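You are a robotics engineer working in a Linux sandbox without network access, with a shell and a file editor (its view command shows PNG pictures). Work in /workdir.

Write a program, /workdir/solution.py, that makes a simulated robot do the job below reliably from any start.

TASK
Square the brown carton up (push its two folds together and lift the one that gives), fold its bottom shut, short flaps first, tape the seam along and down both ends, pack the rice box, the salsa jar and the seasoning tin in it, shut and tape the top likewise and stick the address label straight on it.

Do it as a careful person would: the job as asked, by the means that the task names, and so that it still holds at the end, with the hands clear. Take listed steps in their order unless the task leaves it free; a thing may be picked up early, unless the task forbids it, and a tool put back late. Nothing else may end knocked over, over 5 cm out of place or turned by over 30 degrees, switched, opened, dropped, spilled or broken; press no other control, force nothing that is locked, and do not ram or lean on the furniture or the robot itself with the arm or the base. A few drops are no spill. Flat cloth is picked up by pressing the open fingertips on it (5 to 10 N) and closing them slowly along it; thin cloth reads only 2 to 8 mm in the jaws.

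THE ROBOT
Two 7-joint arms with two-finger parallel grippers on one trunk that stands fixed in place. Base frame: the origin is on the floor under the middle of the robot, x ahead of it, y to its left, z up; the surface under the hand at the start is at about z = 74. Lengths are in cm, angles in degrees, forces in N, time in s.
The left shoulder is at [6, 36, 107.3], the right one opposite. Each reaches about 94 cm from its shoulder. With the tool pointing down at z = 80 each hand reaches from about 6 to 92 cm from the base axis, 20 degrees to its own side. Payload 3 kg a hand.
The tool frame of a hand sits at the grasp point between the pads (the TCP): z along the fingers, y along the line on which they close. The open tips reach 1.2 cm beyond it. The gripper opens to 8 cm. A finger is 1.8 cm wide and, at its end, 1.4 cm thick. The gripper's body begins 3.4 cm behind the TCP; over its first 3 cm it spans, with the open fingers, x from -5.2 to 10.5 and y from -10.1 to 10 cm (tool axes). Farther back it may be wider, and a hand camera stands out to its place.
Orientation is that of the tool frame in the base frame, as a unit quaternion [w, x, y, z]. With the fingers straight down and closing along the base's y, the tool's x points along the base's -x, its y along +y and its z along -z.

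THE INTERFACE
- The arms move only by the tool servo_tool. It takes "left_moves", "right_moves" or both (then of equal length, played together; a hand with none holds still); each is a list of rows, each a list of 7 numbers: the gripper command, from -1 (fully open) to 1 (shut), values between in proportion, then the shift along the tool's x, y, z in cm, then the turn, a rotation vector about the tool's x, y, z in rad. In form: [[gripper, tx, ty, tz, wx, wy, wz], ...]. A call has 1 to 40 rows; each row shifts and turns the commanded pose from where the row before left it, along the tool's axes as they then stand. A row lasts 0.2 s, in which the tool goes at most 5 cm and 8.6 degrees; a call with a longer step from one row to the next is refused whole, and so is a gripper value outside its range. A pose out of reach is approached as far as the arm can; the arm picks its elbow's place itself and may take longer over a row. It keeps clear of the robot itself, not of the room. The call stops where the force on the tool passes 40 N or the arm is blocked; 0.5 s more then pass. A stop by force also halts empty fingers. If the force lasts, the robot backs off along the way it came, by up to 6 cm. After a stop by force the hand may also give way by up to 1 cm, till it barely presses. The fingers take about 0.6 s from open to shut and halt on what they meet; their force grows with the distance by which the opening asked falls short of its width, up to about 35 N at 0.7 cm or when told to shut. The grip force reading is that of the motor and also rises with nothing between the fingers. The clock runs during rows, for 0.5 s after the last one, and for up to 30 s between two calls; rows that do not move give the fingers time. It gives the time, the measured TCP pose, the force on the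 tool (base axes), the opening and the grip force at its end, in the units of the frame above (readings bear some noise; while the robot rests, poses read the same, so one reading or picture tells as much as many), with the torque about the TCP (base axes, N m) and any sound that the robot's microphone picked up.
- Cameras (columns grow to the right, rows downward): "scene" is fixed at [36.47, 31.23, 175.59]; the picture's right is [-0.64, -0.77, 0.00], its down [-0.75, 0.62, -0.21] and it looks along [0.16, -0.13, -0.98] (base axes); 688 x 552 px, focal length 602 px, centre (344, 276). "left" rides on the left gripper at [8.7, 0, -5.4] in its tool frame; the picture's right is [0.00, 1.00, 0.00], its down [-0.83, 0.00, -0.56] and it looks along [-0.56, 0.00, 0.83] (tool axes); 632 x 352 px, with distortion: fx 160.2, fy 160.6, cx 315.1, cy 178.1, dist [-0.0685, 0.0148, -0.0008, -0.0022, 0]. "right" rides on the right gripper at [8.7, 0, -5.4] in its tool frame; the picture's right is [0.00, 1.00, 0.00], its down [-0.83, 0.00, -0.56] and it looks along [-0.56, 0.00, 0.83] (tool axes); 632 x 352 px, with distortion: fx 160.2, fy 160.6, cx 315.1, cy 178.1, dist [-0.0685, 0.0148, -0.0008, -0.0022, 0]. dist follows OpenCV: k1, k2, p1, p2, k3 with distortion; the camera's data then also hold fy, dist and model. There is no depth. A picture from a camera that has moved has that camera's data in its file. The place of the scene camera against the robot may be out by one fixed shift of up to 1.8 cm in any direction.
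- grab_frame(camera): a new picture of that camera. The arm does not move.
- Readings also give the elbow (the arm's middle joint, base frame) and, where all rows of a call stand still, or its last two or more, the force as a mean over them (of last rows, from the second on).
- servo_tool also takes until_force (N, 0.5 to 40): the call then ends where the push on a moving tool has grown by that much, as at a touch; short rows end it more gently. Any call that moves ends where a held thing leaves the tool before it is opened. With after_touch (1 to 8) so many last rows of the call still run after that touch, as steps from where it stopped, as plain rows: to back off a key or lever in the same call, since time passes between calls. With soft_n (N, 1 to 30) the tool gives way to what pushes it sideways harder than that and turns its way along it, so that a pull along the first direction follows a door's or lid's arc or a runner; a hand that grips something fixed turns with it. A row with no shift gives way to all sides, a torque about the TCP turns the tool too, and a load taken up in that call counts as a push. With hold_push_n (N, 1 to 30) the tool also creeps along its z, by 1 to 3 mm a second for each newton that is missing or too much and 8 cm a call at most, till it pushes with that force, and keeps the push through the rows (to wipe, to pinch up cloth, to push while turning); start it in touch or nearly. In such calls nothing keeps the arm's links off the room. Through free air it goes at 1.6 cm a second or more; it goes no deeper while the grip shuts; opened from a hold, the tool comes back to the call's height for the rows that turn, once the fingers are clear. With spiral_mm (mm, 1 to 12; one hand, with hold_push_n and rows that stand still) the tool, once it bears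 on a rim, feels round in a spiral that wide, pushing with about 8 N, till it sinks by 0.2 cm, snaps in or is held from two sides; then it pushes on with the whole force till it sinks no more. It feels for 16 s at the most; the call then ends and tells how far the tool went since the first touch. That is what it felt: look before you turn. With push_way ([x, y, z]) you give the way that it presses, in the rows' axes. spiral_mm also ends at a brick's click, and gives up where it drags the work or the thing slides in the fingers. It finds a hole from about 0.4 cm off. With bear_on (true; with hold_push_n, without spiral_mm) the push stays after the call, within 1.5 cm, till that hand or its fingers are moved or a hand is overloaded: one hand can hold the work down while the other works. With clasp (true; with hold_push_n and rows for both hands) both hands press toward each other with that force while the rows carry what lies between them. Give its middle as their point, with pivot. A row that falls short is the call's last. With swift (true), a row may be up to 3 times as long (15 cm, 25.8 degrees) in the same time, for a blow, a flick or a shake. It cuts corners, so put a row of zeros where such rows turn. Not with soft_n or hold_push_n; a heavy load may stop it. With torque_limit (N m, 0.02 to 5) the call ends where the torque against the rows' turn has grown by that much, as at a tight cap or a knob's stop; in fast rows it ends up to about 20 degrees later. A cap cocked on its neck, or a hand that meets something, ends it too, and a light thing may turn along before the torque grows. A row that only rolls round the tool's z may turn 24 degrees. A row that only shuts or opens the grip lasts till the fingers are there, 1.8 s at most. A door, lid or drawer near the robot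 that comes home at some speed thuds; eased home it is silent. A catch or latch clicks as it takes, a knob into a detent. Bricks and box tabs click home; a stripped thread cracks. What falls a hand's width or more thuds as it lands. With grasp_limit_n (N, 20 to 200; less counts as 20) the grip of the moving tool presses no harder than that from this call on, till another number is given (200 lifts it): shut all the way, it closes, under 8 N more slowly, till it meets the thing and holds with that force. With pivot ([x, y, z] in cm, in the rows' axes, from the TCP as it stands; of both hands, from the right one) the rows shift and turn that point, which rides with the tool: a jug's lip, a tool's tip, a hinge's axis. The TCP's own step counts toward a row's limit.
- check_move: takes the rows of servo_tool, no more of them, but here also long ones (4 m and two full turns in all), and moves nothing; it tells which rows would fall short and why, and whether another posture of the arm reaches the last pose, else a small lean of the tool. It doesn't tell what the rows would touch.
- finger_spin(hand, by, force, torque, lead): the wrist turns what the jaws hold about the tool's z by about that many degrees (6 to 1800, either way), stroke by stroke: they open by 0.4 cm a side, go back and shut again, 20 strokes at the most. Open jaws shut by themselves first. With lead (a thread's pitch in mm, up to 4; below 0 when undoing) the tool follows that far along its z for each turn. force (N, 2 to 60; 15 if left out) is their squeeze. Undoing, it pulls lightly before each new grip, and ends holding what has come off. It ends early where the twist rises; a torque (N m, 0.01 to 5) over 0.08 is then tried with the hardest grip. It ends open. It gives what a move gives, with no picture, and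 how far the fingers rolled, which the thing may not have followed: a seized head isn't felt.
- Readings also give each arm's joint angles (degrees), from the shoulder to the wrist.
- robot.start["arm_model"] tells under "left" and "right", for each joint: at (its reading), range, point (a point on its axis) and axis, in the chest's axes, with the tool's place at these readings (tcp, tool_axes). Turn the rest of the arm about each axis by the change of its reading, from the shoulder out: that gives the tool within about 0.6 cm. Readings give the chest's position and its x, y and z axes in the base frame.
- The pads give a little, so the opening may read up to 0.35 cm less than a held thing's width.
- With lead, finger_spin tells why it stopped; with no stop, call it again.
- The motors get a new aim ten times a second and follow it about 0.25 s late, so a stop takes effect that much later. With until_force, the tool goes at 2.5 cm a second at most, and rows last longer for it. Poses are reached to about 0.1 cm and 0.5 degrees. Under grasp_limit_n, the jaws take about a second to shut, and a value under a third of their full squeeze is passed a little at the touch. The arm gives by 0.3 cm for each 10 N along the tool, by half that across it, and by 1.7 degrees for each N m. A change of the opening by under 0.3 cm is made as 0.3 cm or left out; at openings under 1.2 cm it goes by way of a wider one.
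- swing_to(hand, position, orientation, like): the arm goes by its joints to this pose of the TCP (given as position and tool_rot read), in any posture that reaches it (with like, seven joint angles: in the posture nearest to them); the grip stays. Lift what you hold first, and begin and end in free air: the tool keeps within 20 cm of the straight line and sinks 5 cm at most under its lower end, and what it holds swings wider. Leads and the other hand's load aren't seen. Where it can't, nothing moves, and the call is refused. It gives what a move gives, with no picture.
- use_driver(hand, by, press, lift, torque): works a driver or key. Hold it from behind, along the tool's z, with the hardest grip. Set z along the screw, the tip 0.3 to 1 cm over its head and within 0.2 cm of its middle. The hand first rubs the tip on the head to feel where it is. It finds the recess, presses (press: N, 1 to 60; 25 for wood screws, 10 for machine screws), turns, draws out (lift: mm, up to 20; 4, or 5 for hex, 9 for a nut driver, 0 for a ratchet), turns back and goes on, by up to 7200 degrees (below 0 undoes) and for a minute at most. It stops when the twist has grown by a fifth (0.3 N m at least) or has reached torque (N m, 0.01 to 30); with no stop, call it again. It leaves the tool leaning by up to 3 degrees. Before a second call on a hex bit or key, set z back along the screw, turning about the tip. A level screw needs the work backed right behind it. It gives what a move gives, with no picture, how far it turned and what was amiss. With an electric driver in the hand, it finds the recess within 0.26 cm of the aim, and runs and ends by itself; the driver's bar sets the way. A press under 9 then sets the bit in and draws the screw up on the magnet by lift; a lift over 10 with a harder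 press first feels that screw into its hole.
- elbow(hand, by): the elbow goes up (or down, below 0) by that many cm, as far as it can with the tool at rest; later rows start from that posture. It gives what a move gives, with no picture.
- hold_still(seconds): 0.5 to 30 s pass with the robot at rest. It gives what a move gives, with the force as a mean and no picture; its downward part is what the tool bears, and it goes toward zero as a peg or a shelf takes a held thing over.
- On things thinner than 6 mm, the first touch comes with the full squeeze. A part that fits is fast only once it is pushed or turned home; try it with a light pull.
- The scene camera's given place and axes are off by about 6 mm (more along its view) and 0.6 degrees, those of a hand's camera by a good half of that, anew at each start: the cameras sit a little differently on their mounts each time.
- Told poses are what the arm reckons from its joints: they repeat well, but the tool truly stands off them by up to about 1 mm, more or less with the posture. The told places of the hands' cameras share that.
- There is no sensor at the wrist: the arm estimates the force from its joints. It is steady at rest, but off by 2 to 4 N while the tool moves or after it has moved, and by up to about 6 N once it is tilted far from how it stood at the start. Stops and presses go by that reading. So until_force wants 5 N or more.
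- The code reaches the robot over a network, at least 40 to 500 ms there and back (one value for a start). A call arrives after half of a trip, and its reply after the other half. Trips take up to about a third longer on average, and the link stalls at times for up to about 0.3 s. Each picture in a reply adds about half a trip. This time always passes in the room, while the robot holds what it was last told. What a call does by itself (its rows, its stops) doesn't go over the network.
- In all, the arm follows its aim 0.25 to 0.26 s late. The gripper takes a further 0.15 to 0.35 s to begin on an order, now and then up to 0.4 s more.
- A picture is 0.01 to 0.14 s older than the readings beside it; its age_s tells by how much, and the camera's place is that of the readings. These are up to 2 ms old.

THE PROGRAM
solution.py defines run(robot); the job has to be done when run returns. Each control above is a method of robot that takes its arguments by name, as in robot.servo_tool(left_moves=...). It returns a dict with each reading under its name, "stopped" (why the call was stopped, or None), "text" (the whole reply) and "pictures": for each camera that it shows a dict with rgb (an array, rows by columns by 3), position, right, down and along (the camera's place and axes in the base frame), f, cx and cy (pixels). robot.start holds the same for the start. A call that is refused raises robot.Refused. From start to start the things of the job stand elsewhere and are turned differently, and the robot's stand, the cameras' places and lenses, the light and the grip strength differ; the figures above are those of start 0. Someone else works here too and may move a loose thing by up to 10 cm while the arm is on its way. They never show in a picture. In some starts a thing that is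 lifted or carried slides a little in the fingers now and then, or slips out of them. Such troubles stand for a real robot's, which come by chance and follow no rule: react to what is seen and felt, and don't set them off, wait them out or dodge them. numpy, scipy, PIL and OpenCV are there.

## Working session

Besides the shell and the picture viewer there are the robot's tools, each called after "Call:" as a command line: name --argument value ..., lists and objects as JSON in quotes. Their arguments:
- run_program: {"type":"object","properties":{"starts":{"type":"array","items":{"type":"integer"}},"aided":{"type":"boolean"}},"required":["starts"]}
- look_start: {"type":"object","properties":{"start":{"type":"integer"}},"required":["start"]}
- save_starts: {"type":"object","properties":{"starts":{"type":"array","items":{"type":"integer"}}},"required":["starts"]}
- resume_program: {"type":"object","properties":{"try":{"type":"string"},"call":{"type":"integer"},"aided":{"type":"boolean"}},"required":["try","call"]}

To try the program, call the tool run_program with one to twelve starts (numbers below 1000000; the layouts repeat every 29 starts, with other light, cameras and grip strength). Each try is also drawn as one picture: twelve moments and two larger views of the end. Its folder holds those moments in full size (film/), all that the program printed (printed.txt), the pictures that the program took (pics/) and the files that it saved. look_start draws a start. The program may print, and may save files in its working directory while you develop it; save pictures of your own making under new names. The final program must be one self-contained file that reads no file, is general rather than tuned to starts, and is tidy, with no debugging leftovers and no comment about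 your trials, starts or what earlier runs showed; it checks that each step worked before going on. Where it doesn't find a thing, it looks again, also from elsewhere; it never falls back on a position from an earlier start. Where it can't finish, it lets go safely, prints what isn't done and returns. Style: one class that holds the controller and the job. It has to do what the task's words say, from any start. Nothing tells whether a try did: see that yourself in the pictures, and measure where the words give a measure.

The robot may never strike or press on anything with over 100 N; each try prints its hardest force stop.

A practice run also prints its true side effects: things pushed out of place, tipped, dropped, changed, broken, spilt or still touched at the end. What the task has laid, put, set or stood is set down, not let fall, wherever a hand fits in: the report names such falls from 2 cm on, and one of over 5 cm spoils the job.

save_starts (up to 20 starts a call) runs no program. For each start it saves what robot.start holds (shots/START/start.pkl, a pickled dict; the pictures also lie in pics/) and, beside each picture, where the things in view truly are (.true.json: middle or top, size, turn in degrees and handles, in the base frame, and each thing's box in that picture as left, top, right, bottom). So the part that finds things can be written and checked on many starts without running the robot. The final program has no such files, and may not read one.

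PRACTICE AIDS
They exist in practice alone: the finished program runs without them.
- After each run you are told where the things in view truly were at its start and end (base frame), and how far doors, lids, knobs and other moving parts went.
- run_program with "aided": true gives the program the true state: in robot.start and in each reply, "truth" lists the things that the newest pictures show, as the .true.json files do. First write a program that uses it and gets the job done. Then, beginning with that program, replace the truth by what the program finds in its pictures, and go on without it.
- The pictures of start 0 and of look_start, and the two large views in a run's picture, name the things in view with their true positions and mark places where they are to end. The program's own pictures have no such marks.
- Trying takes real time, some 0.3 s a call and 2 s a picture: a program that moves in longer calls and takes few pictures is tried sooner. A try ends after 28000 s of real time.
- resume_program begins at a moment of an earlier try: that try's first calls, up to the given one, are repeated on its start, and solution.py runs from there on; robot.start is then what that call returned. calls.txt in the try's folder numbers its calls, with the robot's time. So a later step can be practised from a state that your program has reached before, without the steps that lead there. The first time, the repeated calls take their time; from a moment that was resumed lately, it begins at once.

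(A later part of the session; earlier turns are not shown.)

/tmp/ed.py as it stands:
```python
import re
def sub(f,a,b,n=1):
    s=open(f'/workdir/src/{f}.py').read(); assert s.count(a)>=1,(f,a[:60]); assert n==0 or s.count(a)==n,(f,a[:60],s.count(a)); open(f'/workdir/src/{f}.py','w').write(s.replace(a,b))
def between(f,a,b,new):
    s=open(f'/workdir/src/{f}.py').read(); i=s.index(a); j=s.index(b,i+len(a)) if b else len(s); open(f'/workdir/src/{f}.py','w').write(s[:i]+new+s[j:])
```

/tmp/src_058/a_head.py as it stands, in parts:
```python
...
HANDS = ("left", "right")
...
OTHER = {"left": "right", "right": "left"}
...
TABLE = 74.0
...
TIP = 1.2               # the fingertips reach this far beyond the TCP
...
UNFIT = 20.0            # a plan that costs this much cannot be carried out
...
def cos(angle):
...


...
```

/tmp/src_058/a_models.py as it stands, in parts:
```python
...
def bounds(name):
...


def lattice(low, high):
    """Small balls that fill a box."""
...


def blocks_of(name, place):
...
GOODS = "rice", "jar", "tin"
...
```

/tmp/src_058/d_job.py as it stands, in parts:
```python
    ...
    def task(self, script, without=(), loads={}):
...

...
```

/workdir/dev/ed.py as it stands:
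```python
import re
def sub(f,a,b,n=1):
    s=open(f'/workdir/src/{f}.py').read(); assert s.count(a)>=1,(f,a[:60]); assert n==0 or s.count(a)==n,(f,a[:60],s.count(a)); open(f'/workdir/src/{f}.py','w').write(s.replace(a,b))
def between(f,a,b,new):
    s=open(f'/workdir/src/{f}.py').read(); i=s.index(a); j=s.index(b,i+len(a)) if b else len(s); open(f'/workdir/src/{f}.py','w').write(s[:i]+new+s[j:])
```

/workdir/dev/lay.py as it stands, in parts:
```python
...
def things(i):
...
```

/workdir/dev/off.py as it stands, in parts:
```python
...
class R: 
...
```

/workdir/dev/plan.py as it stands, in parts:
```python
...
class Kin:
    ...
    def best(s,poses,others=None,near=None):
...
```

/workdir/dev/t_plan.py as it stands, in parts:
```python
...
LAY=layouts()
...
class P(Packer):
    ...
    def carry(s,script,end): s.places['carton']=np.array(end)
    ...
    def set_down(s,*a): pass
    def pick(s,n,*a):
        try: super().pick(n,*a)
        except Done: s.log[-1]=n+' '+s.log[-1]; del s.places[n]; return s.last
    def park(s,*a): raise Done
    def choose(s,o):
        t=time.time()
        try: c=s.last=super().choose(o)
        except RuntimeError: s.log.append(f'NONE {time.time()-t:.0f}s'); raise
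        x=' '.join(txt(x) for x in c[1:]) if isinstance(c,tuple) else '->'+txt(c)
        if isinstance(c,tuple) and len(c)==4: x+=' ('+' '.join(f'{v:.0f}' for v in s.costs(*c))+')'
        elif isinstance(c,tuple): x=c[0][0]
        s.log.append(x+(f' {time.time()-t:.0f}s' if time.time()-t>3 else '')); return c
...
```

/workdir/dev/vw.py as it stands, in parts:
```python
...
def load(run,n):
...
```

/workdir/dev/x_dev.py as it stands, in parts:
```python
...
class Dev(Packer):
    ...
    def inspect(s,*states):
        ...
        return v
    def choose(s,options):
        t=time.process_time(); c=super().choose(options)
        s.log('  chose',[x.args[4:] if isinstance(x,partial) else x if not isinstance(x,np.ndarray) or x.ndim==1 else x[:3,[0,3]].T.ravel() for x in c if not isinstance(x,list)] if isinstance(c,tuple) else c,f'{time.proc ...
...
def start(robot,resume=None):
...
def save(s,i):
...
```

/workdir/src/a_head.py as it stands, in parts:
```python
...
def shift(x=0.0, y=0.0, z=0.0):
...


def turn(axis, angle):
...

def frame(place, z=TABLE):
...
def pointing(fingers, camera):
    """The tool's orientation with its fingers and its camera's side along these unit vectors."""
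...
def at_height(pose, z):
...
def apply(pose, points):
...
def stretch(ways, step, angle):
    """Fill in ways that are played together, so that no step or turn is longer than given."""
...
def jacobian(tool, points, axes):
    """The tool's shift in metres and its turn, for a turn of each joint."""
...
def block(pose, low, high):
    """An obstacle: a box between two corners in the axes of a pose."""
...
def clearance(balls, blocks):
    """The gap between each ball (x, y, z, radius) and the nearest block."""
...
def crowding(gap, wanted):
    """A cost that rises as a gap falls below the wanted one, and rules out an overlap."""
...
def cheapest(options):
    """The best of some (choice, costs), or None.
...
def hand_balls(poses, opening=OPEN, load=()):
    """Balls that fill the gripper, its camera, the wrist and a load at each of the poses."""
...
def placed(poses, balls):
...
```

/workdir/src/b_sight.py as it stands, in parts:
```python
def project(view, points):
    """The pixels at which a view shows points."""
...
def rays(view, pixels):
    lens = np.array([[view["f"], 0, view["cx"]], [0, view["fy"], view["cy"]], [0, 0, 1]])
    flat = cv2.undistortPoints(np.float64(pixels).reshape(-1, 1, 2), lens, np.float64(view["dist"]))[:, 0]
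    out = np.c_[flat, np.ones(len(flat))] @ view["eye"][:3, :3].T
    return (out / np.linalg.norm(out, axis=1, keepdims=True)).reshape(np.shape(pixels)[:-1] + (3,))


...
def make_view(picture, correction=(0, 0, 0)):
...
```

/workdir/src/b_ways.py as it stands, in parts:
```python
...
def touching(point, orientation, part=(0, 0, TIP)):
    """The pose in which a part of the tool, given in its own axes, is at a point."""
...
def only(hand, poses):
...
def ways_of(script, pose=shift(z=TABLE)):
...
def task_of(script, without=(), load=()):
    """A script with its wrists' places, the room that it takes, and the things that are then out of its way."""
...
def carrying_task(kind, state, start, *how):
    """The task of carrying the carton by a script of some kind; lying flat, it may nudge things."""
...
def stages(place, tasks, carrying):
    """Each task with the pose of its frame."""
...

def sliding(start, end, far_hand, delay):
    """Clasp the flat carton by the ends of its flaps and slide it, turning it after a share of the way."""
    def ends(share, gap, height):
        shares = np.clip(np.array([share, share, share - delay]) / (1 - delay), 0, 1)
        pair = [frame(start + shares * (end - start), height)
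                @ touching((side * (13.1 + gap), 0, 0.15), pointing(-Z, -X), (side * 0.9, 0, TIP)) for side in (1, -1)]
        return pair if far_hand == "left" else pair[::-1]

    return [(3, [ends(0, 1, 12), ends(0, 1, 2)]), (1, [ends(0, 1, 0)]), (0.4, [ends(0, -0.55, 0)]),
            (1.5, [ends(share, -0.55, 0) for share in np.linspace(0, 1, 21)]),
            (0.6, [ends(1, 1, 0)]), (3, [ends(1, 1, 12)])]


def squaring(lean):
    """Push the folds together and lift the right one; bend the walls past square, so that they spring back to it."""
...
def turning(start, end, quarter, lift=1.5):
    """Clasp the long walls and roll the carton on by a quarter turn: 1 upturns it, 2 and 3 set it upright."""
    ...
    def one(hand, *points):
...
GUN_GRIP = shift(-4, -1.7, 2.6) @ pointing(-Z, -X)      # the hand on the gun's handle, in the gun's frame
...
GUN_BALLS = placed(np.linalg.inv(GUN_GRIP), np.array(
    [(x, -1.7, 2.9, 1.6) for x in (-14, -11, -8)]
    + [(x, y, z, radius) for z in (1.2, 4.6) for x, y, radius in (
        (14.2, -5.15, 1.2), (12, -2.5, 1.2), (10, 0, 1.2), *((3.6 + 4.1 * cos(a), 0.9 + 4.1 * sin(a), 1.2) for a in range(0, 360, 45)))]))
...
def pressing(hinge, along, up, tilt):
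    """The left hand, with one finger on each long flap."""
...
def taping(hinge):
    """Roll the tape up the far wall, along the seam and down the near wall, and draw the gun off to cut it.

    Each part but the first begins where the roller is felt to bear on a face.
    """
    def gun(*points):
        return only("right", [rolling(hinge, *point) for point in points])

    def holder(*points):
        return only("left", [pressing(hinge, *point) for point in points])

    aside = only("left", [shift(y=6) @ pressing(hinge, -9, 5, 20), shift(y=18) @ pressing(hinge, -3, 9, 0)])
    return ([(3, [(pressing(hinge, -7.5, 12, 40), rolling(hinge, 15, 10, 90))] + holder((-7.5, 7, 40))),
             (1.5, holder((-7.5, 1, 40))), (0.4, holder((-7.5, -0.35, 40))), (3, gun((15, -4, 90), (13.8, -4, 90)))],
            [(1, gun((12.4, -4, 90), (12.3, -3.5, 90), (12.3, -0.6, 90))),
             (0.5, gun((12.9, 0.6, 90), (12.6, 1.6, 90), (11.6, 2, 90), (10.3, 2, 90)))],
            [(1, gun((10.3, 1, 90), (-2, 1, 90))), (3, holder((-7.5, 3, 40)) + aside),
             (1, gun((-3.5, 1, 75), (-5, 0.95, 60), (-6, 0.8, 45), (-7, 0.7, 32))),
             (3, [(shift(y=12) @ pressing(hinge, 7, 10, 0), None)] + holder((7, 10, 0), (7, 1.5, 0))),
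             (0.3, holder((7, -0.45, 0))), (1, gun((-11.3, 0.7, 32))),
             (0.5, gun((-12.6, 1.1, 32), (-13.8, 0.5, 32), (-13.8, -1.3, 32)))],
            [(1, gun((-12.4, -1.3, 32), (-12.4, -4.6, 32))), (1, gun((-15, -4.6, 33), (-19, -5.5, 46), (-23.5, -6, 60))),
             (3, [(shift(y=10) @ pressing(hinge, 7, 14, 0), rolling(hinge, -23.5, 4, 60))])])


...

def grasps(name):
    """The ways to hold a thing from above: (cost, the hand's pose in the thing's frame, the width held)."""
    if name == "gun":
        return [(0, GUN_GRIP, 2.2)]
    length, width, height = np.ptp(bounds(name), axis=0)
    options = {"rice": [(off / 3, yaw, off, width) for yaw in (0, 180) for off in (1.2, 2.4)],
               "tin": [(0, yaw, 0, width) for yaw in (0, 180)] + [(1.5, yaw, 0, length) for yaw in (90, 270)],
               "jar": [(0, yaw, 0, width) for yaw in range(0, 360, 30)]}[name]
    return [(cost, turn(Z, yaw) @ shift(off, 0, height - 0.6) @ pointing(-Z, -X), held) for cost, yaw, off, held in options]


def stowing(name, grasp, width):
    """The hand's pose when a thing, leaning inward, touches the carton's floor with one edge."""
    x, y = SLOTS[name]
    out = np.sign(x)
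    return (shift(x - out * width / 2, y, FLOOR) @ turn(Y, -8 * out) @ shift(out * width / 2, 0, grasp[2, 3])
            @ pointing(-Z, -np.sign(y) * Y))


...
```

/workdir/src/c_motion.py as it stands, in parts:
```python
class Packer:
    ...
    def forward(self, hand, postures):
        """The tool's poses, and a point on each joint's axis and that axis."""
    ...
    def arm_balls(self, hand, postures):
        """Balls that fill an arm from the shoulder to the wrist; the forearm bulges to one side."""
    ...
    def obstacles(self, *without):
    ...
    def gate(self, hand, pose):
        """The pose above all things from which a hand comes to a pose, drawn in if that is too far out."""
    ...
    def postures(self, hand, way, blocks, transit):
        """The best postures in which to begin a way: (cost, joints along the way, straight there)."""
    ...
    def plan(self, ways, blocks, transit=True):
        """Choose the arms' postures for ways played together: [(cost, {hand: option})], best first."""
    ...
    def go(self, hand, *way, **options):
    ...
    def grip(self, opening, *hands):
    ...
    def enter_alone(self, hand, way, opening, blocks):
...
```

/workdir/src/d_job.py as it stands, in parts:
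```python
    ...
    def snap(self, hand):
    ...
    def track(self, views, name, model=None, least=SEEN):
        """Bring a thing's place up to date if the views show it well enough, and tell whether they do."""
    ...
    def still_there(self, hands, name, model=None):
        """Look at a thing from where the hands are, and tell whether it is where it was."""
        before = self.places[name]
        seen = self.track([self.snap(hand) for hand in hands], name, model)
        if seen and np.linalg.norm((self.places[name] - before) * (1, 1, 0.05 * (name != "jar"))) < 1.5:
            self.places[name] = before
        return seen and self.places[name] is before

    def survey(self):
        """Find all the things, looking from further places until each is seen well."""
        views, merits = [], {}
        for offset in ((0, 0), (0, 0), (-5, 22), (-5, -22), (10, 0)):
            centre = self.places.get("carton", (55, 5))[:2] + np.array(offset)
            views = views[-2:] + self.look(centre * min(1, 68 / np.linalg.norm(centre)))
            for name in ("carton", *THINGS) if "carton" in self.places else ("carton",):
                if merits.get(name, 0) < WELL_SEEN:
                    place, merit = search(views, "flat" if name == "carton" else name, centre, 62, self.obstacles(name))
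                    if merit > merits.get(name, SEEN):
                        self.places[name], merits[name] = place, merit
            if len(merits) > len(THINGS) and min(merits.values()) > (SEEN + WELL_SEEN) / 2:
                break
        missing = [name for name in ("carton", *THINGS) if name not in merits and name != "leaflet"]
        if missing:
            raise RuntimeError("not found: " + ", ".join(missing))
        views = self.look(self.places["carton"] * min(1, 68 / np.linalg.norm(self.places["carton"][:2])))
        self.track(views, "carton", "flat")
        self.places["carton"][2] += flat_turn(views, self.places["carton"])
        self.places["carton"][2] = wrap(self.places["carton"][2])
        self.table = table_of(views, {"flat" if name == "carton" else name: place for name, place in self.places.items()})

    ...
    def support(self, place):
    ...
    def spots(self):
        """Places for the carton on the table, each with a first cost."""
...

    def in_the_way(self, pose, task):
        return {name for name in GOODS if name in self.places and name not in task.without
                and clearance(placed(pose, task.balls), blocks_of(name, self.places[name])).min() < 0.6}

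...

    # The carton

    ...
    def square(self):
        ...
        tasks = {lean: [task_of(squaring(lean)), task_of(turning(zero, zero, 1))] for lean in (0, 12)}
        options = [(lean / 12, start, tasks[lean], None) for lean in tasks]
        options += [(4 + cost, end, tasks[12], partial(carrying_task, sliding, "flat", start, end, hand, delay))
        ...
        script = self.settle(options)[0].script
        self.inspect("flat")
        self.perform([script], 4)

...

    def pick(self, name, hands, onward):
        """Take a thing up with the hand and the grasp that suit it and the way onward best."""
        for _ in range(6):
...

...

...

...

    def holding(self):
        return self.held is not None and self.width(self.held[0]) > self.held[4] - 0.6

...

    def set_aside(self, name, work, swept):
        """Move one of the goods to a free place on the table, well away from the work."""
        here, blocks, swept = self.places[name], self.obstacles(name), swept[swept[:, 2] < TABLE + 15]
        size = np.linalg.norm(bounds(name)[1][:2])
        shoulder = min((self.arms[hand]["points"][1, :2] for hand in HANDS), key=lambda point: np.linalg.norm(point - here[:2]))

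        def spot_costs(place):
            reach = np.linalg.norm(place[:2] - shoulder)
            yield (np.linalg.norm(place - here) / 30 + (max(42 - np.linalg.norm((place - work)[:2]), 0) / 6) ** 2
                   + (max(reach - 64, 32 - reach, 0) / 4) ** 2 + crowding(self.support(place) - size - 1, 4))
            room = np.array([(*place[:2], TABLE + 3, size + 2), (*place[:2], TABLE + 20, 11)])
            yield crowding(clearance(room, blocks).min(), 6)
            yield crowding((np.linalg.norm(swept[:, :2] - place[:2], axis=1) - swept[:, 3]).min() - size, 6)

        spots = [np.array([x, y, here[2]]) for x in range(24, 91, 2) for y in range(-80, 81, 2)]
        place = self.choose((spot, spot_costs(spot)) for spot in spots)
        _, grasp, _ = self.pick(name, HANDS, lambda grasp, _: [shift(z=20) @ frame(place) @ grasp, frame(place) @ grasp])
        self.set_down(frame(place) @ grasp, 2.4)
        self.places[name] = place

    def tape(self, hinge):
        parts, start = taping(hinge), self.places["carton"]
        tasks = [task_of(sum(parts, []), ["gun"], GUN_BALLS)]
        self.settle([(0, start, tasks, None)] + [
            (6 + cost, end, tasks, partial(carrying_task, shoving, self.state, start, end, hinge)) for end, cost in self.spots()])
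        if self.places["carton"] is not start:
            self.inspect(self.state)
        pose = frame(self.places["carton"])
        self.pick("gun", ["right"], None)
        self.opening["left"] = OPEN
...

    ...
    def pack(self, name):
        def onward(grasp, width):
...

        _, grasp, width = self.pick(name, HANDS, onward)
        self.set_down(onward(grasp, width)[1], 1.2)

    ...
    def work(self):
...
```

```bash
cd /workdir; cat > dev/t_why.py <<'E'
from t_plan import *
np.set_printoptions(precision=1, suppress=True, linewidth=170)
def why(s,ways,blocks):
    W=stretch({h:[s.gate(h,w[0]),*w] for h,w in ways.items()},6,14); out=[]
    for h,w in W.items():
        o=s.postures(h,w,blocks,False)
        if not o: out.append(h+' no seeds'); continue
        c,tr,_=o[0]; lo,hi=s.arms[h]['range']; m=np.minimum(tr-lo,hi-tr); m[:,3]=np.minimum(tr[:,3]-26,180-tr[:,3])
        ease=np.linalg.svd(jacobian(*s.forward(h,tr)),compute_uv=False)[:,-1]
        b=s.arm_balls(h,tr)[:,4:]; gap=np.minimum(clearance(b,blocks),b[...,2]-b[...,3]-TABLE)
        miss=np.linalg.norm(s.forward(h,tr)[0][:,:3,3]-w[:,:3,3],axis=1)
        out.append(f"{h[0]} {c:.1f} margin {m.min():.0f}(j{m.min(0).argmin()+1}@{m.min(1).argmin()}/{len(w)}) ease {ease.min():.3f}@{ease.argmin()} gap {gap.min():.1f} miss {miss.max():.1f}@{miss.argmax()}")
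    return ' | '.join(out)+f' => {s.plan(ways,blocks,False)[0][0]:.1f}'
def gaps(s,at,task): return {n:round(float(clearance(placed(at,task.balls),blocks_of(n,p)).min()),1) for n,p in s.places.items() if n!='carton' and n not in task.without and clearance(placed(at,task.balls),blocks_of(n,p)).min()<1.5}
if __name__=='__main__':
  for i in map(int,sys.argv[1:]):
    s=P(i); st=s.places['carton']; z=np.zeros(3); print(i,st)
    for n,t in(('sq0',task_of(squaring(0))),('sq12',task_of(squaring(12))),('turn',task_of(turning(z,z,1)))):
        print(' ',n,gaps(s,frame(st),t),why(s,ways_of(t.script,frame(st)),s.obstacles('carton',*GOODS)))
    for h in HANDS:
        t=carrying_task(sliding,'flat',st,st,h,0); print('  clasp',h,gaps(s,shift(z=TABLE),t),why(s,ways_of(t.script),s.obstacles('carton',*GOODS)))
E
dev/py dev/t_why.py 8 12 20 23 24 15 | cut -c1-250
```

```text
8 [42.3 12.3  0. ]
  sq0 {'jar': -2.2, 'tin': -1.0, 'gun': -0.6} l 0.1 margin 20(j4@86/91) ease 0.095@21 gap 11.4 miss 0.0@17 | r 0.0 margin 21(j6@87/91) ease 0.110@90 gap 7.6 miss 0.0@16 => 0.2
  sq12 {'jar': -1.4, 'tin': 0.7, 'gun': -0.6} l 0.1 margin 18(j4@22/91) ease 0.093@6 gap 13.0 miss 0.0@11 | r 0.0 margin 21(j6@87/91) ease 0.110@26 gap 6.6 miss 0.0@16 => 0.2
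  turn {} l 0.0 margin 25(j4@1/27) ease 0.192@1 gap 3.2 miss 0.0@11 | r 0.0 margin 26(j4@1/27) ease 0.187@2 gap 5.3 miss 0.0@5 => 0.0
  clasp left {'gun': 1.4} l 0.0 margin 57(j4@5/34) ease 0.143@0 gap 13.7 miss 0.0@31 | r 0.2 margin 25(j7@31/34) ease 0.124@3 gap 13.7 miss 0.0@33 => 0.3
  clasp right {'gun': 1.4} l 0.4 margin 16(j4@33/34) ease 0.122@33 gap 13.6 miss 0.0@6 | r 0.2 margin 39(j2@8/34) ease 0.117@0 gap 13.7 miss 0.0@32 => 0.7
12 [64.2 23.6 96. ]
  sq0 {'leaflet': -2.2} l 0.7 margin 15(j4@40/95) ease 0.098@40 gap 13.6 miss 0.0@20 | r 61.3 margin -16(j4@94/95) ease 0.041@40 gap 14.8 miss 25.0@94 => 65.1
  sq12 {'leaflet': 0.2} l 0.7 margin 15(j4@39/94) ease 0.103@39 gap 13.4 miss 0.0@14 | r 50.5 margin 21(j4@5/94) ease 0.049@79 gap 13.9 miss 25.4@93 => 75.7
  turn {'leaflet': -5.8} l 1.3 margin 7(j5@28/33) ease 0.152@32 gap 10.4 miss 0.0@32 | r 102.3 margin -14(j4@32/33) ease 0.024@3 gap 8.4 miss 42.7@32 => 103.7
  clasp left {'rice': 0.5, 'label': -1.0} l 0.0 margin 26(j7@0/34) ease 0.181@0 gap 9.0 miss 0.0@32 | r 0.4 margin 32(j2@26/34) ease 0.097@25 gap 13.6 miss 0.0@5 => 0.4
  clasp right {'rice': 0.5, 'label': -1.0} l 0.5 margin 20(j7@0/37) ease 0.109@0 gap 13.6 miss 0.0@35 | r 67.9 margin 3(j4@5/37) ease 0.005@36 gap 15.4 miss 14.0@10 => 111.5
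20 [ 60.3  14.4 -20. ]
  sq0 {'rice': -1.4, 'jar': -0.4, 'label': -1.2} l 0.0 margin 57(j2@8/91) ease 0.153@77 gap 8.6 miss 0.0@90 | r 0.1 margin 24(j6@82/91) ease 0.146@0 gap 9.4 miss 0.0@25 => 0.1
  sq12 {'rice': -0.1, 'label': 0.7} l 0.0 margin 58(j2@8/91) ease 0.148@90 gap 10.7 miss 0.0@90 | r 0.1 margin 23(j6@82/91) ease 0.149@90 gap 9.6 miss 0.0@23 => 0.1
  turn {'rice': -0.4} l 0.2 margin 36(j2@24/27) ease 0.110@24 gap 3.2 miss 0.0@25 | r 0.0 margin 31(j5@8/27) ease 0.191@21 gap 5.3 miss 0.0@26 => 0.2
  clasp left {} l 0.2 margin 39(j2@31/34) ease 0.116@31 gap 13.4 miss 0.0@32 | r 0.3 margin 22(j7@8/34) ease 0.097@0 gap 13.6 miss 0.0@32 => 34.3
  clasp right {} l 0.0 margin 30(j4@6/35) ease 0.118@34 gap 13.6 miss 0.0@33 | r 53.2 margin 0(j1@0/35) ease 0.106@5 gap 9.9 miss 16.1@5 => 53.2
23 [60.2 11.7 -3. ]
  sq0 {'rice': -0.8, 'jar': -2.8, 'tin': 0.1} l 0.0 margin 53(j4@5/91) ease 0.184@86 gap 13.6 miss 0.0@90 | r 0.1 margin 41(j6@87/91) ease 0.154@51 gap 11.3 miss 0.1@87 => 0.1
  sq12 {'rice': 0.6, 'jar': -2.8, 'tin': 1.3} l 0.0 margin 54(j4@24/91) ease 0.138@86 gap 13.4 miss 0.0@20 | r 0.1 margin 41(j6@87/91) ease 0.155@39 gap 11.3 miss 0.1@87 => 0.1
  turn {'jar': -0.1, 'tin': 0.9} l 0.0 margin 52(j2@24/27) ease 0.178@24 gap 6.2 miss 0.0@25 | r 0.0 margin 51(j2@22/27) ease 0.179@22 gap 5.9 miss 0.0@23 => 0.1
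  clasp left {} l 0.2 margin 40(j2@31/34) ease 0.115@31 gap 13.4 miss 0.0@32 | r 0.1 margin 37(j7@8/34) ease 0.093@0 gap 13.6 miss 0.0@33 => 24.7
  clasp right {} l 0.0 margin 34(j4@6/35) ease 0.100@34 gap 13.6 miss 0.0@34 | r 27.9 margin 22(j4@5/35) ease 0.053@5 gap 14.2 miss 4.9@9 => 58.2
24 [43.3 15.4 -6. ]
  sq0 {'jar': -2.2, 'tin': -1.5, 'label': -1.3} l 0.0 margin 23(j4@5/91) ease 0.177@18 gap 8.8 miss 0.0@16 | r 0.2 margin 35(j4@5/91) ease 0.097@88 gap 11.3 miss 0.0@22 => 0.2
  sq12 {'jar': -2.1, 'tin': -0.3, 'label': 1.0} l 0.0 margin 23(j4@22/91) ease 0.097@21 gap 11.2 miss 0.0@90 | r 0.3 margin 40(j4@16/91) ease 0.101@88 gap 11.3 miss 0.0@22 => 0.3
  turn {'jar': -1.0, 'tin': 0.0} l 0.0 margin 35(j4@8/27) ease 0.214@1 gap 2.9 miss 0.0@12 | r 0.0 margin 26(j4@1/27) ease 0.157@3 gap 5.9 miss 0.0@26 => 0.0
  clasp left {} l 0.0 margin 57(j4@5/34) ease 0.146@0 gap 13.4 miss 0.0@31 | r 0.2 margin 23(j7@31/34) ease 0.140@0 gap 13.7 miss 0.0@33 => 0.5
  clasp right {} l 0.7 margin 12(j4@33/34) ease 0.120@33 gap 13.6 miss 0.0@32 | r 0.3 margin 36(j2@8/34) ease 0.114@0 gap 13.4 miss 0.0@32 => 1.0
15 [ 62.4 -29.3 -26. ]
  sq0 {} l 59.8 margin -20(j4@29/92) ease 0.000@21 gap 12.1 miss 2.2@34 | r 0.0 margin 40(j4@6/92) ease 0.157@87 gap 11.3 miss 0.0@88 => 59.8
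  sq12 {} l 59.7 margin -20(j4@29/92) ease 0.000@21 gap 13.4 miss 2.2@34 | r 0.0 margin 41(j4@22/92) ease 0.150@87 gap 11.3 miss 0.0@23 => 59.7
  turn {} l 59.8 margin 4(j4@26/27) ease 0.014@26 gap 10.1 miss 7.0@22 | r 0.0 margin 42(j4@1/27) ease 0.212@24 gap 5.1 miss 0.0@25 => 59.8
  clasp left {'tin': 1.0} l 56.8 margin -16(j4@37/38) ease 0.040@5 gap 16.2 miss 21.5@11 | r 0.0 margin 33(j4@9/38) ease 0.125@37 gap 13.6 miss 0.0@36 => 108.6
  clasp right {'tin': 1.0} l 0.4 margin 32(j2@10/34) ease 0.104@0 gap 13.6 miss 0.0@32 | r 0.1 margin 47(j2@8/34) ease 0.143@8 gap 12.5 miss 0.0@32 => 1.2
```

```bash
cd /workdir; cat > /tmp/e3.py <<'E'
from ed import *
between('d_job','    def in_the_way(','    # The carton','''    def too_near(self, place):
        """The goods that a hand could not pick up beside the carton at a place."""
        room = [block(frame(place), (-25, -20, -1), (25, 20, 1))]
        return {name for name in GOODS if name in self.places and clearance(np.array([*self.places[name][:2], TABLE, 0]), room) < 0}

    def in_the_way(self, pose, task):
        return {name for name in GOODS if name in self.places and name not in task.without
                and clearance(placed(pose, task.balls), blocks_of(name, self.places[name])).min() < 0.6}

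    def costs(self, penalty, place, tasks, carrying):
        """Rate a place step by step, for tasks in the carton's frame and for carrying it there."""
        reach = np.concatenate([np.linalg.norm(apply(frame(place), task.wrists[hand]) - self.arms[hand]["points"][1], axis=1)
                                for task in tasks for hand in HANDS])
        yield penalty + (max(reach.max() - 70, 0) / 3) ** 2 + (max(27 - reach.min(), 0) / 2) ** 2
        aside = self.too_near(place)
        cost = 3 * len(aside)
        for index, (pose, task) in enumerate(stages(place, tasks, carrying), 1):
            blocking = self.in_the_way(pose, task) - aside
            aside |= blocking
            blocks = self.obstacles("carton", *task.without, *aside)
            cost += 3 * len(blocking) + crowding(clearance(placed(pose, task.balls), blocks).min(), 1.5)
            if index >= len(tasks) or cost >= UNFIT:
                yield cost
                cost = 0
        for pose, task in reversed(list(stages(place, tasks, carrying))):
            cost = self.plan(ways_of(task.script, pose), self.obstacles("carton", *task.without, *aside), False)[0][0]
            yield cost / 2 + UNFIT * (cost > 10)

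    def settle(self, *groups):
        """Choose among options (penalty, place, tasks, carrying), take goods out of the way, and carry the carton there."""
        _, place, tasks, carrying = self.choose(*(((option, self.costs(*option)) for option in group) for group in groups))
        chosen = list(stages(place, tasks, carrying))
        for name in sorted(self.too_near(place).union(*(self.in_the_way(*stage) for stage in chosen))):
            self.set_aside(name, place, np.concatenate([placed(pose, task.balls) for pose, task in chosen]))
        if carrying:
            self.carry(carrying().script, place)
        return tasks

    def choose(self, *groups):
        """The best option of the first group that has one."""
        for options in groups:
            choice = cheapest(options)
            if choice is not None:
                return choice
        raise RuntimeError("there is no room for it within reach")

''')
between('d_job','        options = [(lean / 12, start','        self.inspect("flat")\n','''        stays = [(lean / 12, start, tasks[lean], None) for lean in tasks]
        slides = ((cost + abs(offset) / 7, end, tasks[12], partial(carrying_task, sliding, "flat", start, end, hand, offset, delay))
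                  for end, cost in self.spots() for hand in HANDS for offset in (0, -7, 7) for delay in (0, 0.5))
        script = self.settle(stays, slides)[0].script
''')
between('d_job','        self.settle([(0, start, tasks, None)] + [','        if self.places["carton"] is not start','''        self.settle([(0, start, tasks, None)],
                    ((cost, end, tasks, partial(carrying_task, shoving, self.state, start, end, hinge)) for end, cost in self.spots()))
''')
sub('b_ways','def sliding(start, end, far_hand, delay):','def sliding(start, end, far_hand, offset, delay):')
sub('b_ways','(side * (13.1 + gap), 0, 0.15)','(side * (13.1 + gap), offset, 0.15)')
sub('b_ways','''             (3, [(shift(y=12) @ pressing(hinge, 7, 10, 0), None)] + holder((7, 10, 0), (7, 1.5, 0))),
             (0.3, holder((7, -0.45, 0))), (1''','''             (3, only("left", [shift(0, 10, 10) @ steadying, shift(0, 2, 8) @ steadying, shift(z=1.5) @ steadying])),
             (0.3, only("left", [shift(z=-0.45) @ steadying])), (1''')
sub('b_ways','(shift(y=10) @ pressing(hinge, 7, 14, 0), rolling','(shift(0, 8, 14) @ steadying, rolling')
sub('b_ways','''    aside = only("left", [shift(y=6) @ pressing(hinge, -9, 5, 20), shift(y=18) @ pressing(hinge, -3, 9, 0)])
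''','''    steadying = touching((7, 4.5, hinge), turn(X, -30) @ pointing(-Z, -X), (0, 5.4, TIP))
    aside = only("left", [shift(y=6) @ pressing(hinge, -9, 5, 20), shift(-8, 16, 8) @ steadying])
''')
s=open('/workdir/dev/x_dev.py').read().replace('def choose(s,options)','def choose(s,*options)').replace('super().choose(options)','super().choose(*options)'); open('/workdir/dev/x_dev.py','w').write(s)
s=open('/workdir/dev/t_plan.py').read().replace('def choose(s,o)','def choose(s,*o)').replace('super().choose(o)','super().choose(*o)'); open('/workdir/dev/t_plan.py','w').write(s)
E
dev/py /tmp/e3.py; (time T=570 dev/py dev/t_plan.py 12 15 13 20 23 24 8 1 21 27 2 7) 2>&1 | cut -c1-360
```

```text
12 [64 24 96] [58 20 6] ('left', 7, 0) (2 0 4 2 0 0) 29s | ->[ 64 60 -79] | rice l | [54 18 -6] (1,) (1 0 0 0 1 0 0) 5s | [52 16 0] (2,) (0 3 0 0 1 0 0 0) 8s | ->[ 48 -32 -58] | jar r | [52 16 0] (3,) (0 0 0 0 1 0 0 0) 6s | rice l | jar r | tin l
15 [ 62 -29 -26] [ 58 -24 -6] ('right', 0, 0) (1 0 0 2 0 0) 8s | [ 58 -24 6] (1,) (5 0 0 0 1 1 0) 4s | [ 58 -24 6] (2,) (5 0 0 0 1 1 1 0) 5s | [ 58 -24 6] (3,) (5 0 0 0 1 1 1 0) 6s | NONE 0s | jar r | tin r
13 [61 16 13] [61 16 13] (3 4 0 0) | ->[ 48 58 -101] | tin l | [52 14 0] (1,) (1 0 0 0 1 0 0) 5s | [52 14 0] (2,) (0 0 0 0 0 0 0 1) 6s | [52 14 0] (3,) (0 0 0 1 0 0 0 1) 6s | rice l | jar r | tin l
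20 [ 60  14 -20] [ 60 14 -20] (7 4 0 0) | ->[ 54 60 177] | NONE 0s
23 [60 12 -3] [60 12 -3] (1 7 0 0) | ->[ 52 -32 -101] | jar r | ->[68 52 45] | rice l | [56 12 -6] (1,) (0 0 1 0 1 0 0) 4s | [56 12 -6] (2,) (0 0 0 0 1 0 1 1) 5s | [56 12 -6] (3,) (0 0 0 1 1 0 1 1) 5s | rice l | jar r | tin l
24 [43 15 -6] [43 15 -6] (1 6 0 0) | ->[ 38 -28 -84] | jar r | ->[68 50 17] | tin l | [48 16 0] (1,) (0 0 0 0 1 0 0) 5s | [48 16 6] (2,) (0 0 0 0 0 0 0 1) 6s | [48 16 6] (3,) (0 0 0 1 0 0 0 1) 6s | rice l | jar r | tin l
8 [42 12  0] [42 14 12] ('left', 0, 0) (1 1 0 0 0 1) 20s | [50 14 0] (1,) (0 0 0 0 1 0 0) 4s | [52 12 0] (2,) (0 0 0 0 0 0 0 1) 6s | [52 12 0] (3,) (0 0 0 1 0 0 0 1) 6s | rice l | jar r | tin l
1 [50 20 80] [48 24 6] ('left', 0, 0) (1 3 0 1 0 0) 31s | ->[ 50 62 131] | rice l | [54 20 -6] (1,) (1 0 0 0 1 0 0) 5s | [54 20 -6] (2,) (1 0 0 0 1 0 0 1) 6s | [54 20 -6] (3,) (1 0 0 1 1 0 0 1) 8s | rice l | jar l | tin l
21 [51 26 19] [51 26 19] (0 4 0 0) | ->[48 62 57] | rice l | [50 20 0] (1,) (1 0 0 0 1 0 0) 5s | [50 16 0] (2,) (0 3 0 0 1 0 0 0) 8s | ->[ 44 -30 -120] | jar r | [50 16 0] (3,) (0 0 0 0 1 0 0 0) 6s | rice l | jar r | tin l
27 [ 71  19 -27] NONE 158s
2 [68 11 10] [68 11 10] (7 1 0 0) | [58 14 -6] (1,) (2 0 0 0 0 0 0) 4s | [58 14 -6] (2,) (1 0 0 0 0 0 1 1) 5s | [58 14 -6] (3,) (1 0 0 1 0 0 1 1) 5s | rice l | jar r | tin l
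7 [66 11  0] [66 11 0] (1 0 0 0) | [58 14 -6] (1,) (2 0 0 0 0 0 0) 4s | [58 14 -6] (2,) (1 0 0 0 0 0 1 1) 5s | [58 14 -6] (3,) (1 0 0 1 0 0 1 1) 5s | rice l | jar r | tin l

real	4m37.566s
user	7m6.303s
sys	0m1.281s
```

```bash
cd /workdir; cat > /tmp/q.py <<'E'
from t_plan import *
T=things(20)
for n in ('rice box','label feeder','address label'): print(n,{k:v for k,v in T[n].items() if k not in('name','box')})
for i in range(29):
    s=P(i); s.state='flat'; o=[]
    for n in GOODS:
        pose=frame(s.places[n]); bl=s.obstacles(n)
        g=max(clearance(hand_balls(stretch({0:[shift(z=6)@pose@g,pose@g]},1,10)[0],min(w+2.4,8)),bl).min() for c,g,w in grasps(n))
        if g<1: o.append((n,round(g,1)))
    if o: print(i,o)
from PIL import Image
im=Image.open('/workdir/shots/20/pics/000_scene.png') if 0 else Image.fromarray(R(20).start['pictures']['scene']['rgb'])
v=make_view(R(20).start['pictures']['scene']); v['dist']=[0]*5; v['fy']=v['f']; c=project(v,np.array([[67,43,78.]]))[0]
a=im.crop((c[0]-70,c[1]-70,c[0]+70,c[1]+70)).resize((420,420),Image.BICUBIC)
b=Image.fromarray(R(9).start['pictures']['scene']['rgb']); v=make_view(R(9).start['pictures']['scene']); v['dist']=[0]*5; v['fy']=v['f']; c=project(v,np.array([[*LAY[9]['label'][:2],78.]]))[0]
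b=b.crop((c[0]-70,c[1]-70,c[0]+70,c[1]+70)).resize((420,420),Image.BICUBIC)
Image.fromarray(np.hstack([a,b])).save('/tmp/m.png')
E
dev/py /tmp/q.py | sed 's/np.float64//g'
```

```text
rice box {'centre': [70.1, 37.9, 77.6], 'size': [10.5, 4.0, 7.2], 'yaw': 177.0, 'tilt': 0, 'foot_top_z': [74.0, 81.2]}
label feeder {'centre': [69.6, 48.0, 77.7], 'size': [12.0, 11.8, 7.5], 'yaw': -90.0, 'tilt': 0, 'foot_top_z': [74.0, 81.5]}
address label {'centre': [67.0, 48.0, 81.5], 'size': [7.6, 11.4, 0.0], 'yaw': -90.0, 'tilt': 0, 'foot_top_z': [81.4, 81.6]}
20 [('rice', (-0.6))]
24 [('rice', (0.8))]
```

View /tmp/m.png

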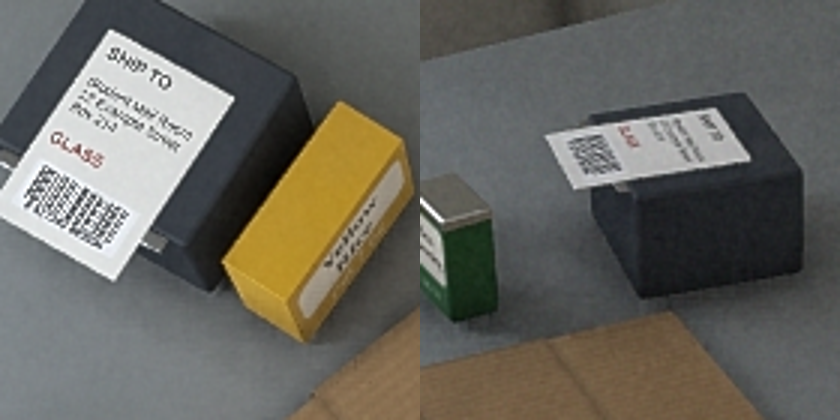

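```bash
cd /workdir; cat > /tmp/e4.py <<'E'
from ed import *
between('b_ways','def sliding(','    return [(3, [ends(0','''def sliding(start, end, bearing, offset, delay):
    """Clasp the flat carton by two edges, the left hand at a bearing, and slide it; it turns after a share of the way."""
    half, cameras = (19.5, (-X, X)) if bearing == 90 else (13.1, (-X * cos(bearing),) * 2)

    def ends(share, gap, height):
        shares = np.clip(np.array([share, share, share - delay]) / (1 - delay), 0, 1)
        return [frame(start + shares * (end - start), height) @ turn(Z, bearing)
                @ touching((side * (half + gap), offset, 0.15), pointing(-Z, camera), (-0.9 * side * camera[0], 0, TIP))
                for side, camera in zip((1, -1), cameras)]

''')
between('d_job','        slides = ((cost + abs(offset)','        self.inspect("flat")\n','''
        def slides():
            clasps = sorted((sum(self.costs(abs(offset) / 7, start, [task_of(sliding(zero, zero, bearing, offset, 0))], None)),
                             bearing, offset) for bearing in (0, 90, 180) for offset in (0, -7, 7))
            for (end, cost), (extra, *clasp), delay in itertools.product(self.spots(), clasps[:4], (0, 0.5)):
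                if extra < UNFIT and (delay == 0 or abs(end[2] - start[2]) > 30):
                    yield cost + extra / 4, end, tasks[12], partial(carrying_task, sliding, "flat", start, end, *clasp, delay)

        script = self.settle(stays, slides())[0].script
''')
between('b_ways','def grasps(name):','def stowing','''def grasps(name, leans=(0,)):
    """The ways to hold a thing from above: (cost, the hand's pose in the thing's frame, the width held)."""
    if name == "gun":
        return [(0, GUN_GRIP, 2.2)]
    length, width, height = np.ptp(bounds(name), axis=0)
    options = {"rice": [(off / 3, yaw, off, width) for yaw in (0, 180) for off in (1.2, 2.4)],
               "tin": [(0, yaw, 0, width) for yaw in (0, 180)] + [(1.5, yaw, 0, length) for yaw in (90, 270)],
               "jar": [(0, yaw, 0, width) for yaw in range(0, 360, 30)]}[name]
    return [(cost + abs(lean) / 10, turn(Z, yaw) @ shift(off, 0, height - 0.6) @ turn(Y, lean) @ pointing(-Z, -X), held)
            for cost, yaw, off, held in options for lean in leans]


''')
between('d_job','    def pick(self','    def holding(','''    def grasp_options(self, name, hands, onward=None, leans=(0,)):
        """The options (hand, grasp, width, opening) of taking a thing, rated also for the way onward."""
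        pose, blocks = frame(self.places[name]), self.obstacles(name)

        def grasp_costs(cost, hand, grasp, width, opening):
            way = stretch({hand: [shift(z=6) @ pose @ grasp, pose @ grasp]}, 1, 10)[hand]
            yield cost + np.linalg.norm(pose[:3, 3] - self.arms[hand]["points"][1]) / 15
            yield sum(crowding(gap + 0.5, 1.7) for gap in (clearance(hand_balls(way, opening), blocks).min(), (opening - width) / 2))
            yield self.plan({hand: way[[0, -1]]}, blocks, False)[0][0]
            yield self.plan({hand: onward(grasp, width)}, self.obstacles(name, "carton"), False)[0][0] if onward else 0

        for hand, (cost, grasp, width), room in itertools.product(hands, grasps(name, leans), (2.4, 1.4, 0.7)):
            yield (hand, grasp, width, width + room), grasp_costs(cost, hand, grasp, width, width + room)

    def pick(self, name, *how):
        """Take a thing up in the way that suits best."""
        for _ in range(6):
            hand, grasp, width, opening = self.choose(self.grasp_options(name, *how))
            pose = frame(self.places[name]) @ grasp
            self.enter_alone(hand, [shift(z=8) @ pose, pose], opening, self.obstacles(name))
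            if self.close_in(hand, name, grasp):
                self.grip(0, hand)
                if abs(self.width(hand) - width) < 0.6:
                    self.held = hand, name, self.places.pop(name), self.aim[hand], width
                    self.load[hand] = GUN_BALLS if name == "gun" else placed(np.linalg.inv(grasp), lattice(*bounds(name)))
                    self.go(hand, shift(z=2) @ self.aim[hand], step=1, rest=1)
                    self.go(hand, shift(z=9) @ self.aim[hand])
                    return hand, grasp, width
                self.grip(opening, hand)
            self.go(hand, at_height(self.aim[hand], TABLE + 24))
            self.track([self.snap(hand)], name)
        raise RuntimeError(f"the {name} could not be grasped")

    def close_in(self, hand, name, grasp):
        """Lower the open hand round a thing, looking twice on the way. False if it is no longer there."""
        top = TABLE + bounds(name)[1][2] + TIP
        self.go(hand, at_height(frame(self.places[name]) @ grasp, top + 6), step=3, rest=1)
        if not self.still_there([hand], name):
            return False
        pose = frame(self.places[name]) @ grasp
        self.go(hand, at_height(pose, top + 1), step=3, rest=1)
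        return self.still_there([hand], name) and not self.go(hand, pose, step=0.5, until_force=8)

''')
between('d_job','        if seen and np.linalg.norm((self.places[name] - before)','    def survey','''        return seen and np.linalg.norm((self.places[name] - before) * (1, 1, 0.05 * (name != "jar"))) < 1.5

''')
between('d_job','    def set_aside(','    def tape(','''    def set_aside(self, name, work, swept):
        """Move one of the goods to a free place on the table that is within reach and well away from the work."""
        here, blocks, leans = self.places[name], self.obstacles(name), (0, 35, -35)
        size, swept = np.linalg.norm(bounds(name)[1][:2]), swept[swept[:, 2] < TABLE + 15]
        hand = self.choose(self.grasp_options(name, HANDS, None, leans))[0]
        shoulders = [self.arms[each]["points"][1, :2] for each in (hand, OTHER[hand])]
        shoulders = shoulders[:1 + (np.linalg.norm(shoulders[0] - work[:2]) > 70)]

        def spot_costs(place):
            reach = np.linalg.norm(place[:2] - shoulders, axis=1)
            yield (np.linalg.norm(place - here) / 30 + (max(42 - np.linalg.norm((place - work)[:2]), 0) / 6) ** 2
                   + (max(reach.max() - 64, 32 - reach.min(), 0) / 5) ** 2 + crowding(self.support(place) - size - 1, 4))
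            room = np.array([(*place[:2], TABLE + 3, size + 2), (*place[:2], TABLE + 20, 11)])
            yield crowding(clearance(room, blocks).min(), 6)
            yield crowding((np.linalg.norm(swept[:, :2] - place[:2], axis=1) - swept[:, 3]).min() - size, 6)

        spots = [np.array([x, y, here[2]]) for x in range(24, 91, 2) for y in range(-80, 81, 2)]
        place = self.choose((spot, spot_costs(spot)) for spot in spots)
        _, grasp, _ = self.pick(name, [hand], lambda grasp, _: [frame(place, z) @ grasp for z in (TABLE + 20, TABLE)], leans)
        self.set_down(frame(place) @ grasp, 2.4)
        self.places[name] = place

''')
sub('d_job','''        _, grasp, width = self.pick(name, HANDS, onward)
''','''        if cheapest(self.grasp_options(name, HANDS, onward)) is None:
            self.set_aside(name, self.places["carton"], placed(frame(self.places["carton"]), lattice(*bounds(self.state))))
        _, grasp, width = self.pick(name, HANDS, onward)
''')
sub('d_job','self.pick("gun", ["right"], None)','self.pick("gun", ["right"])')
s=open('/workdir/dev/t_plan.py').read().replace("return s.last","return s.last[:3]").replace("len(c)==4:","len(c)==4 and not isinstance(c[0],str):").replace("x=c[0][0]","x=c[0][0]+(f'{c[3]-c[2]:.1f}' if c[3]-c[2]<2 else '')+('L' if c[1][2,2]>-.9 else '')"); open('/workdir/dev/t_plan.py','w').write(s)
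E
dev/py /tmp/e4.py; (time T=570 dev/py dev/t_plan.py 15 20 27 8 12 1 3 4 6 18 10 16 17 19) 2>&1 | cut -c1-360
```

```text
15 [ 62 -29 -26] [ 56 -26 -12] (180, 0, 0) (2 0 0 1 0 0) 7s | [ 58 -22 6] (1,) (6 0 0 0 1 1 0) 5s | [ 58 -22 6] (2,) (5 0 0 0 1 1 0 0) 6s | [ 58 -22 6] (3,) (5 0 0 0 1 1 0 0) 6s | lL | ->[ 78 0 -152] | rice lL | rice r | jar r | tin r
20 [ 60  14 -20] [ 60 14 -20] (7 4 0 0) | l0.7 | ->[ 54 60 177] | rice l0.7 | [52 14 0] (1,) (1 0 0 0 1 0 0) 5s | [52 14 0] (2,) (0 0 0 0 0 0 0 0) 6s | [52 14 0] (3,) (0 0 0 0 0 0 0 0) 6s | rice l | jar r | tin l
27 [ 71  19 -27] NONE 2s
8 [42 12  0] [42 14 12] (0, 0, 0) (1 1 0 0 0 1) 15s | [50 14 0] (1,) (0 0 0 0 1 0 0) 5s | [52 12 0] (2,) (0 0 0 0 0 0 0 1) 6s | [52 12 0] (3,) (0 0 0 1 0 0 0 1) 6s | rice l | jar r | tin l
12 [64 24 96] [58 18 6] (0, 7, 0) (2 3 0 2 0 0) 16s | r | ->[ 46 -18 -58] | jar r | [52 16 0] (1,) (0 0 0 0 0 0 0) 4s | [52 16 0] (2,) (0 0 0 0 1 0 0 0) 6s | [52 16 0] (3,) (0 0 0 0 1 0 0 0) 5s | rice l | jar r | tin l
1 [50 20 80] [48 24 6] (0, 0, 0) (2 3 0 1 0 0) 30s | l | ->[ 50 62 131] | rice l | [54 20 -6] (1,) (1 0 0 0 1 0 0) 5s | [54 20 -6] (2,) (1 0 0 0 1 0 0 1) 6s | [54 20 -6] (3,) (1 0 0 1 1 0 0 1) 7s | rice l | jar l | tin l
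3 [72 16  0] [72 16 0] (7 0 0 1) | [62 14 -6] (1,) (6 3 0 0 1 1 1) 8s | r | NONE 0s
4 [57 12 80] [56 6 0] (0, 0, 0) (3 3 0 2 0 0) 31s | r | ->[ 42 -36 -104] | jar r | [54 10 0] (1,) (0 0 0 0 0 0 0) 5s | [58 6 0] (2,) (1 0 0 0 0 0 0 1) 7s | [50 14 6] (3,) (1 0 0 1 1 0 0 1) 6s | rice l | jar r | tin l
6 [61 16 79] [56 14 12] (0, 0, 0.5) (2 1 0 1 0 0) 17s | [54 12 0] (1,) (0 0 0 0 0 0 0) 4s | [50 10 -6] (2,) (1 1 0 0 2 0 0 0) 9s | [50 16 6] (3,) (1 0 1 1 1 0 0 1) 6s | rice l | jar r | tin l
18 [64 18 77] [58 10 0] (0, 0, 0) (3 3 0 2 0 0) 25s | r | ->[ 52 -36 13] | jar r | [56 10 -6] (1,) (0 0 0 0 0 0 0) 4s | [56 10 -6] (2,) (0 0 0 0 1 0 1 0) 5s | [56 10 -6] (3,) (0 0 0 0 1 0 1 0) 5s | rice l | jar r | tin l
10 [43 20 -7] [43 20 -7] (0 4 0 0) | r | ->[ 38 -22 -113] | jar r | [48 16 0] (1,) (0 0 0 0 1 0 0) 5s | [48 16 6] (2,) (0 0 0 0 0 0 0 1) 6s | [48 16 6] (3,) (0 0 0 1 0 0 0 1) 6s | rice l | jar r | tin l
16 [50 13 19] [50 13 19] (0 10 0 0) | r | ->[ 38 -34 -68] | jar r | l | ->[68 56 87] | rice l | [50 14 0] (1,) (0 0 0 0 1 0 0) 5s | [50 14 0] (2,) (0 0 0 0 1 0 0 1) 6s | [50 14 0] (3,) (0 0 0 1 1 0 0 1) 6s | rice l | jar r | tin l
17 [49 20 10] [49 20 10] (0 5 0 0) | l | ->[ 42 60 166] | tin l | [48 18 6] (1,) (0 0 0 0 1 0 0) 5s | [48 18 6] (2,) (0 0 0 0 1 0 0 1) 6s | [48 16 6] (3,) (0 0 0 1 0 0 0 1) 7s | rice l | jar r | tin l
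19 [61  8 26] [61 8 26] (14 3 2 0) | r | ->[ 46 -18 -83] | jar r | [54 10 0] (1,) (1 0 0 0 0 0 0) 4s | [54 10 0] (2,) (0 0 0 0 0 0 0 0) 5s | [54 10 0] (3,) (0 0 0 0 0 0 0 0) 5s | rice l | jar r | tin l

real	3m20.522s
user	6m18.377s
sys	0m0.997s
```

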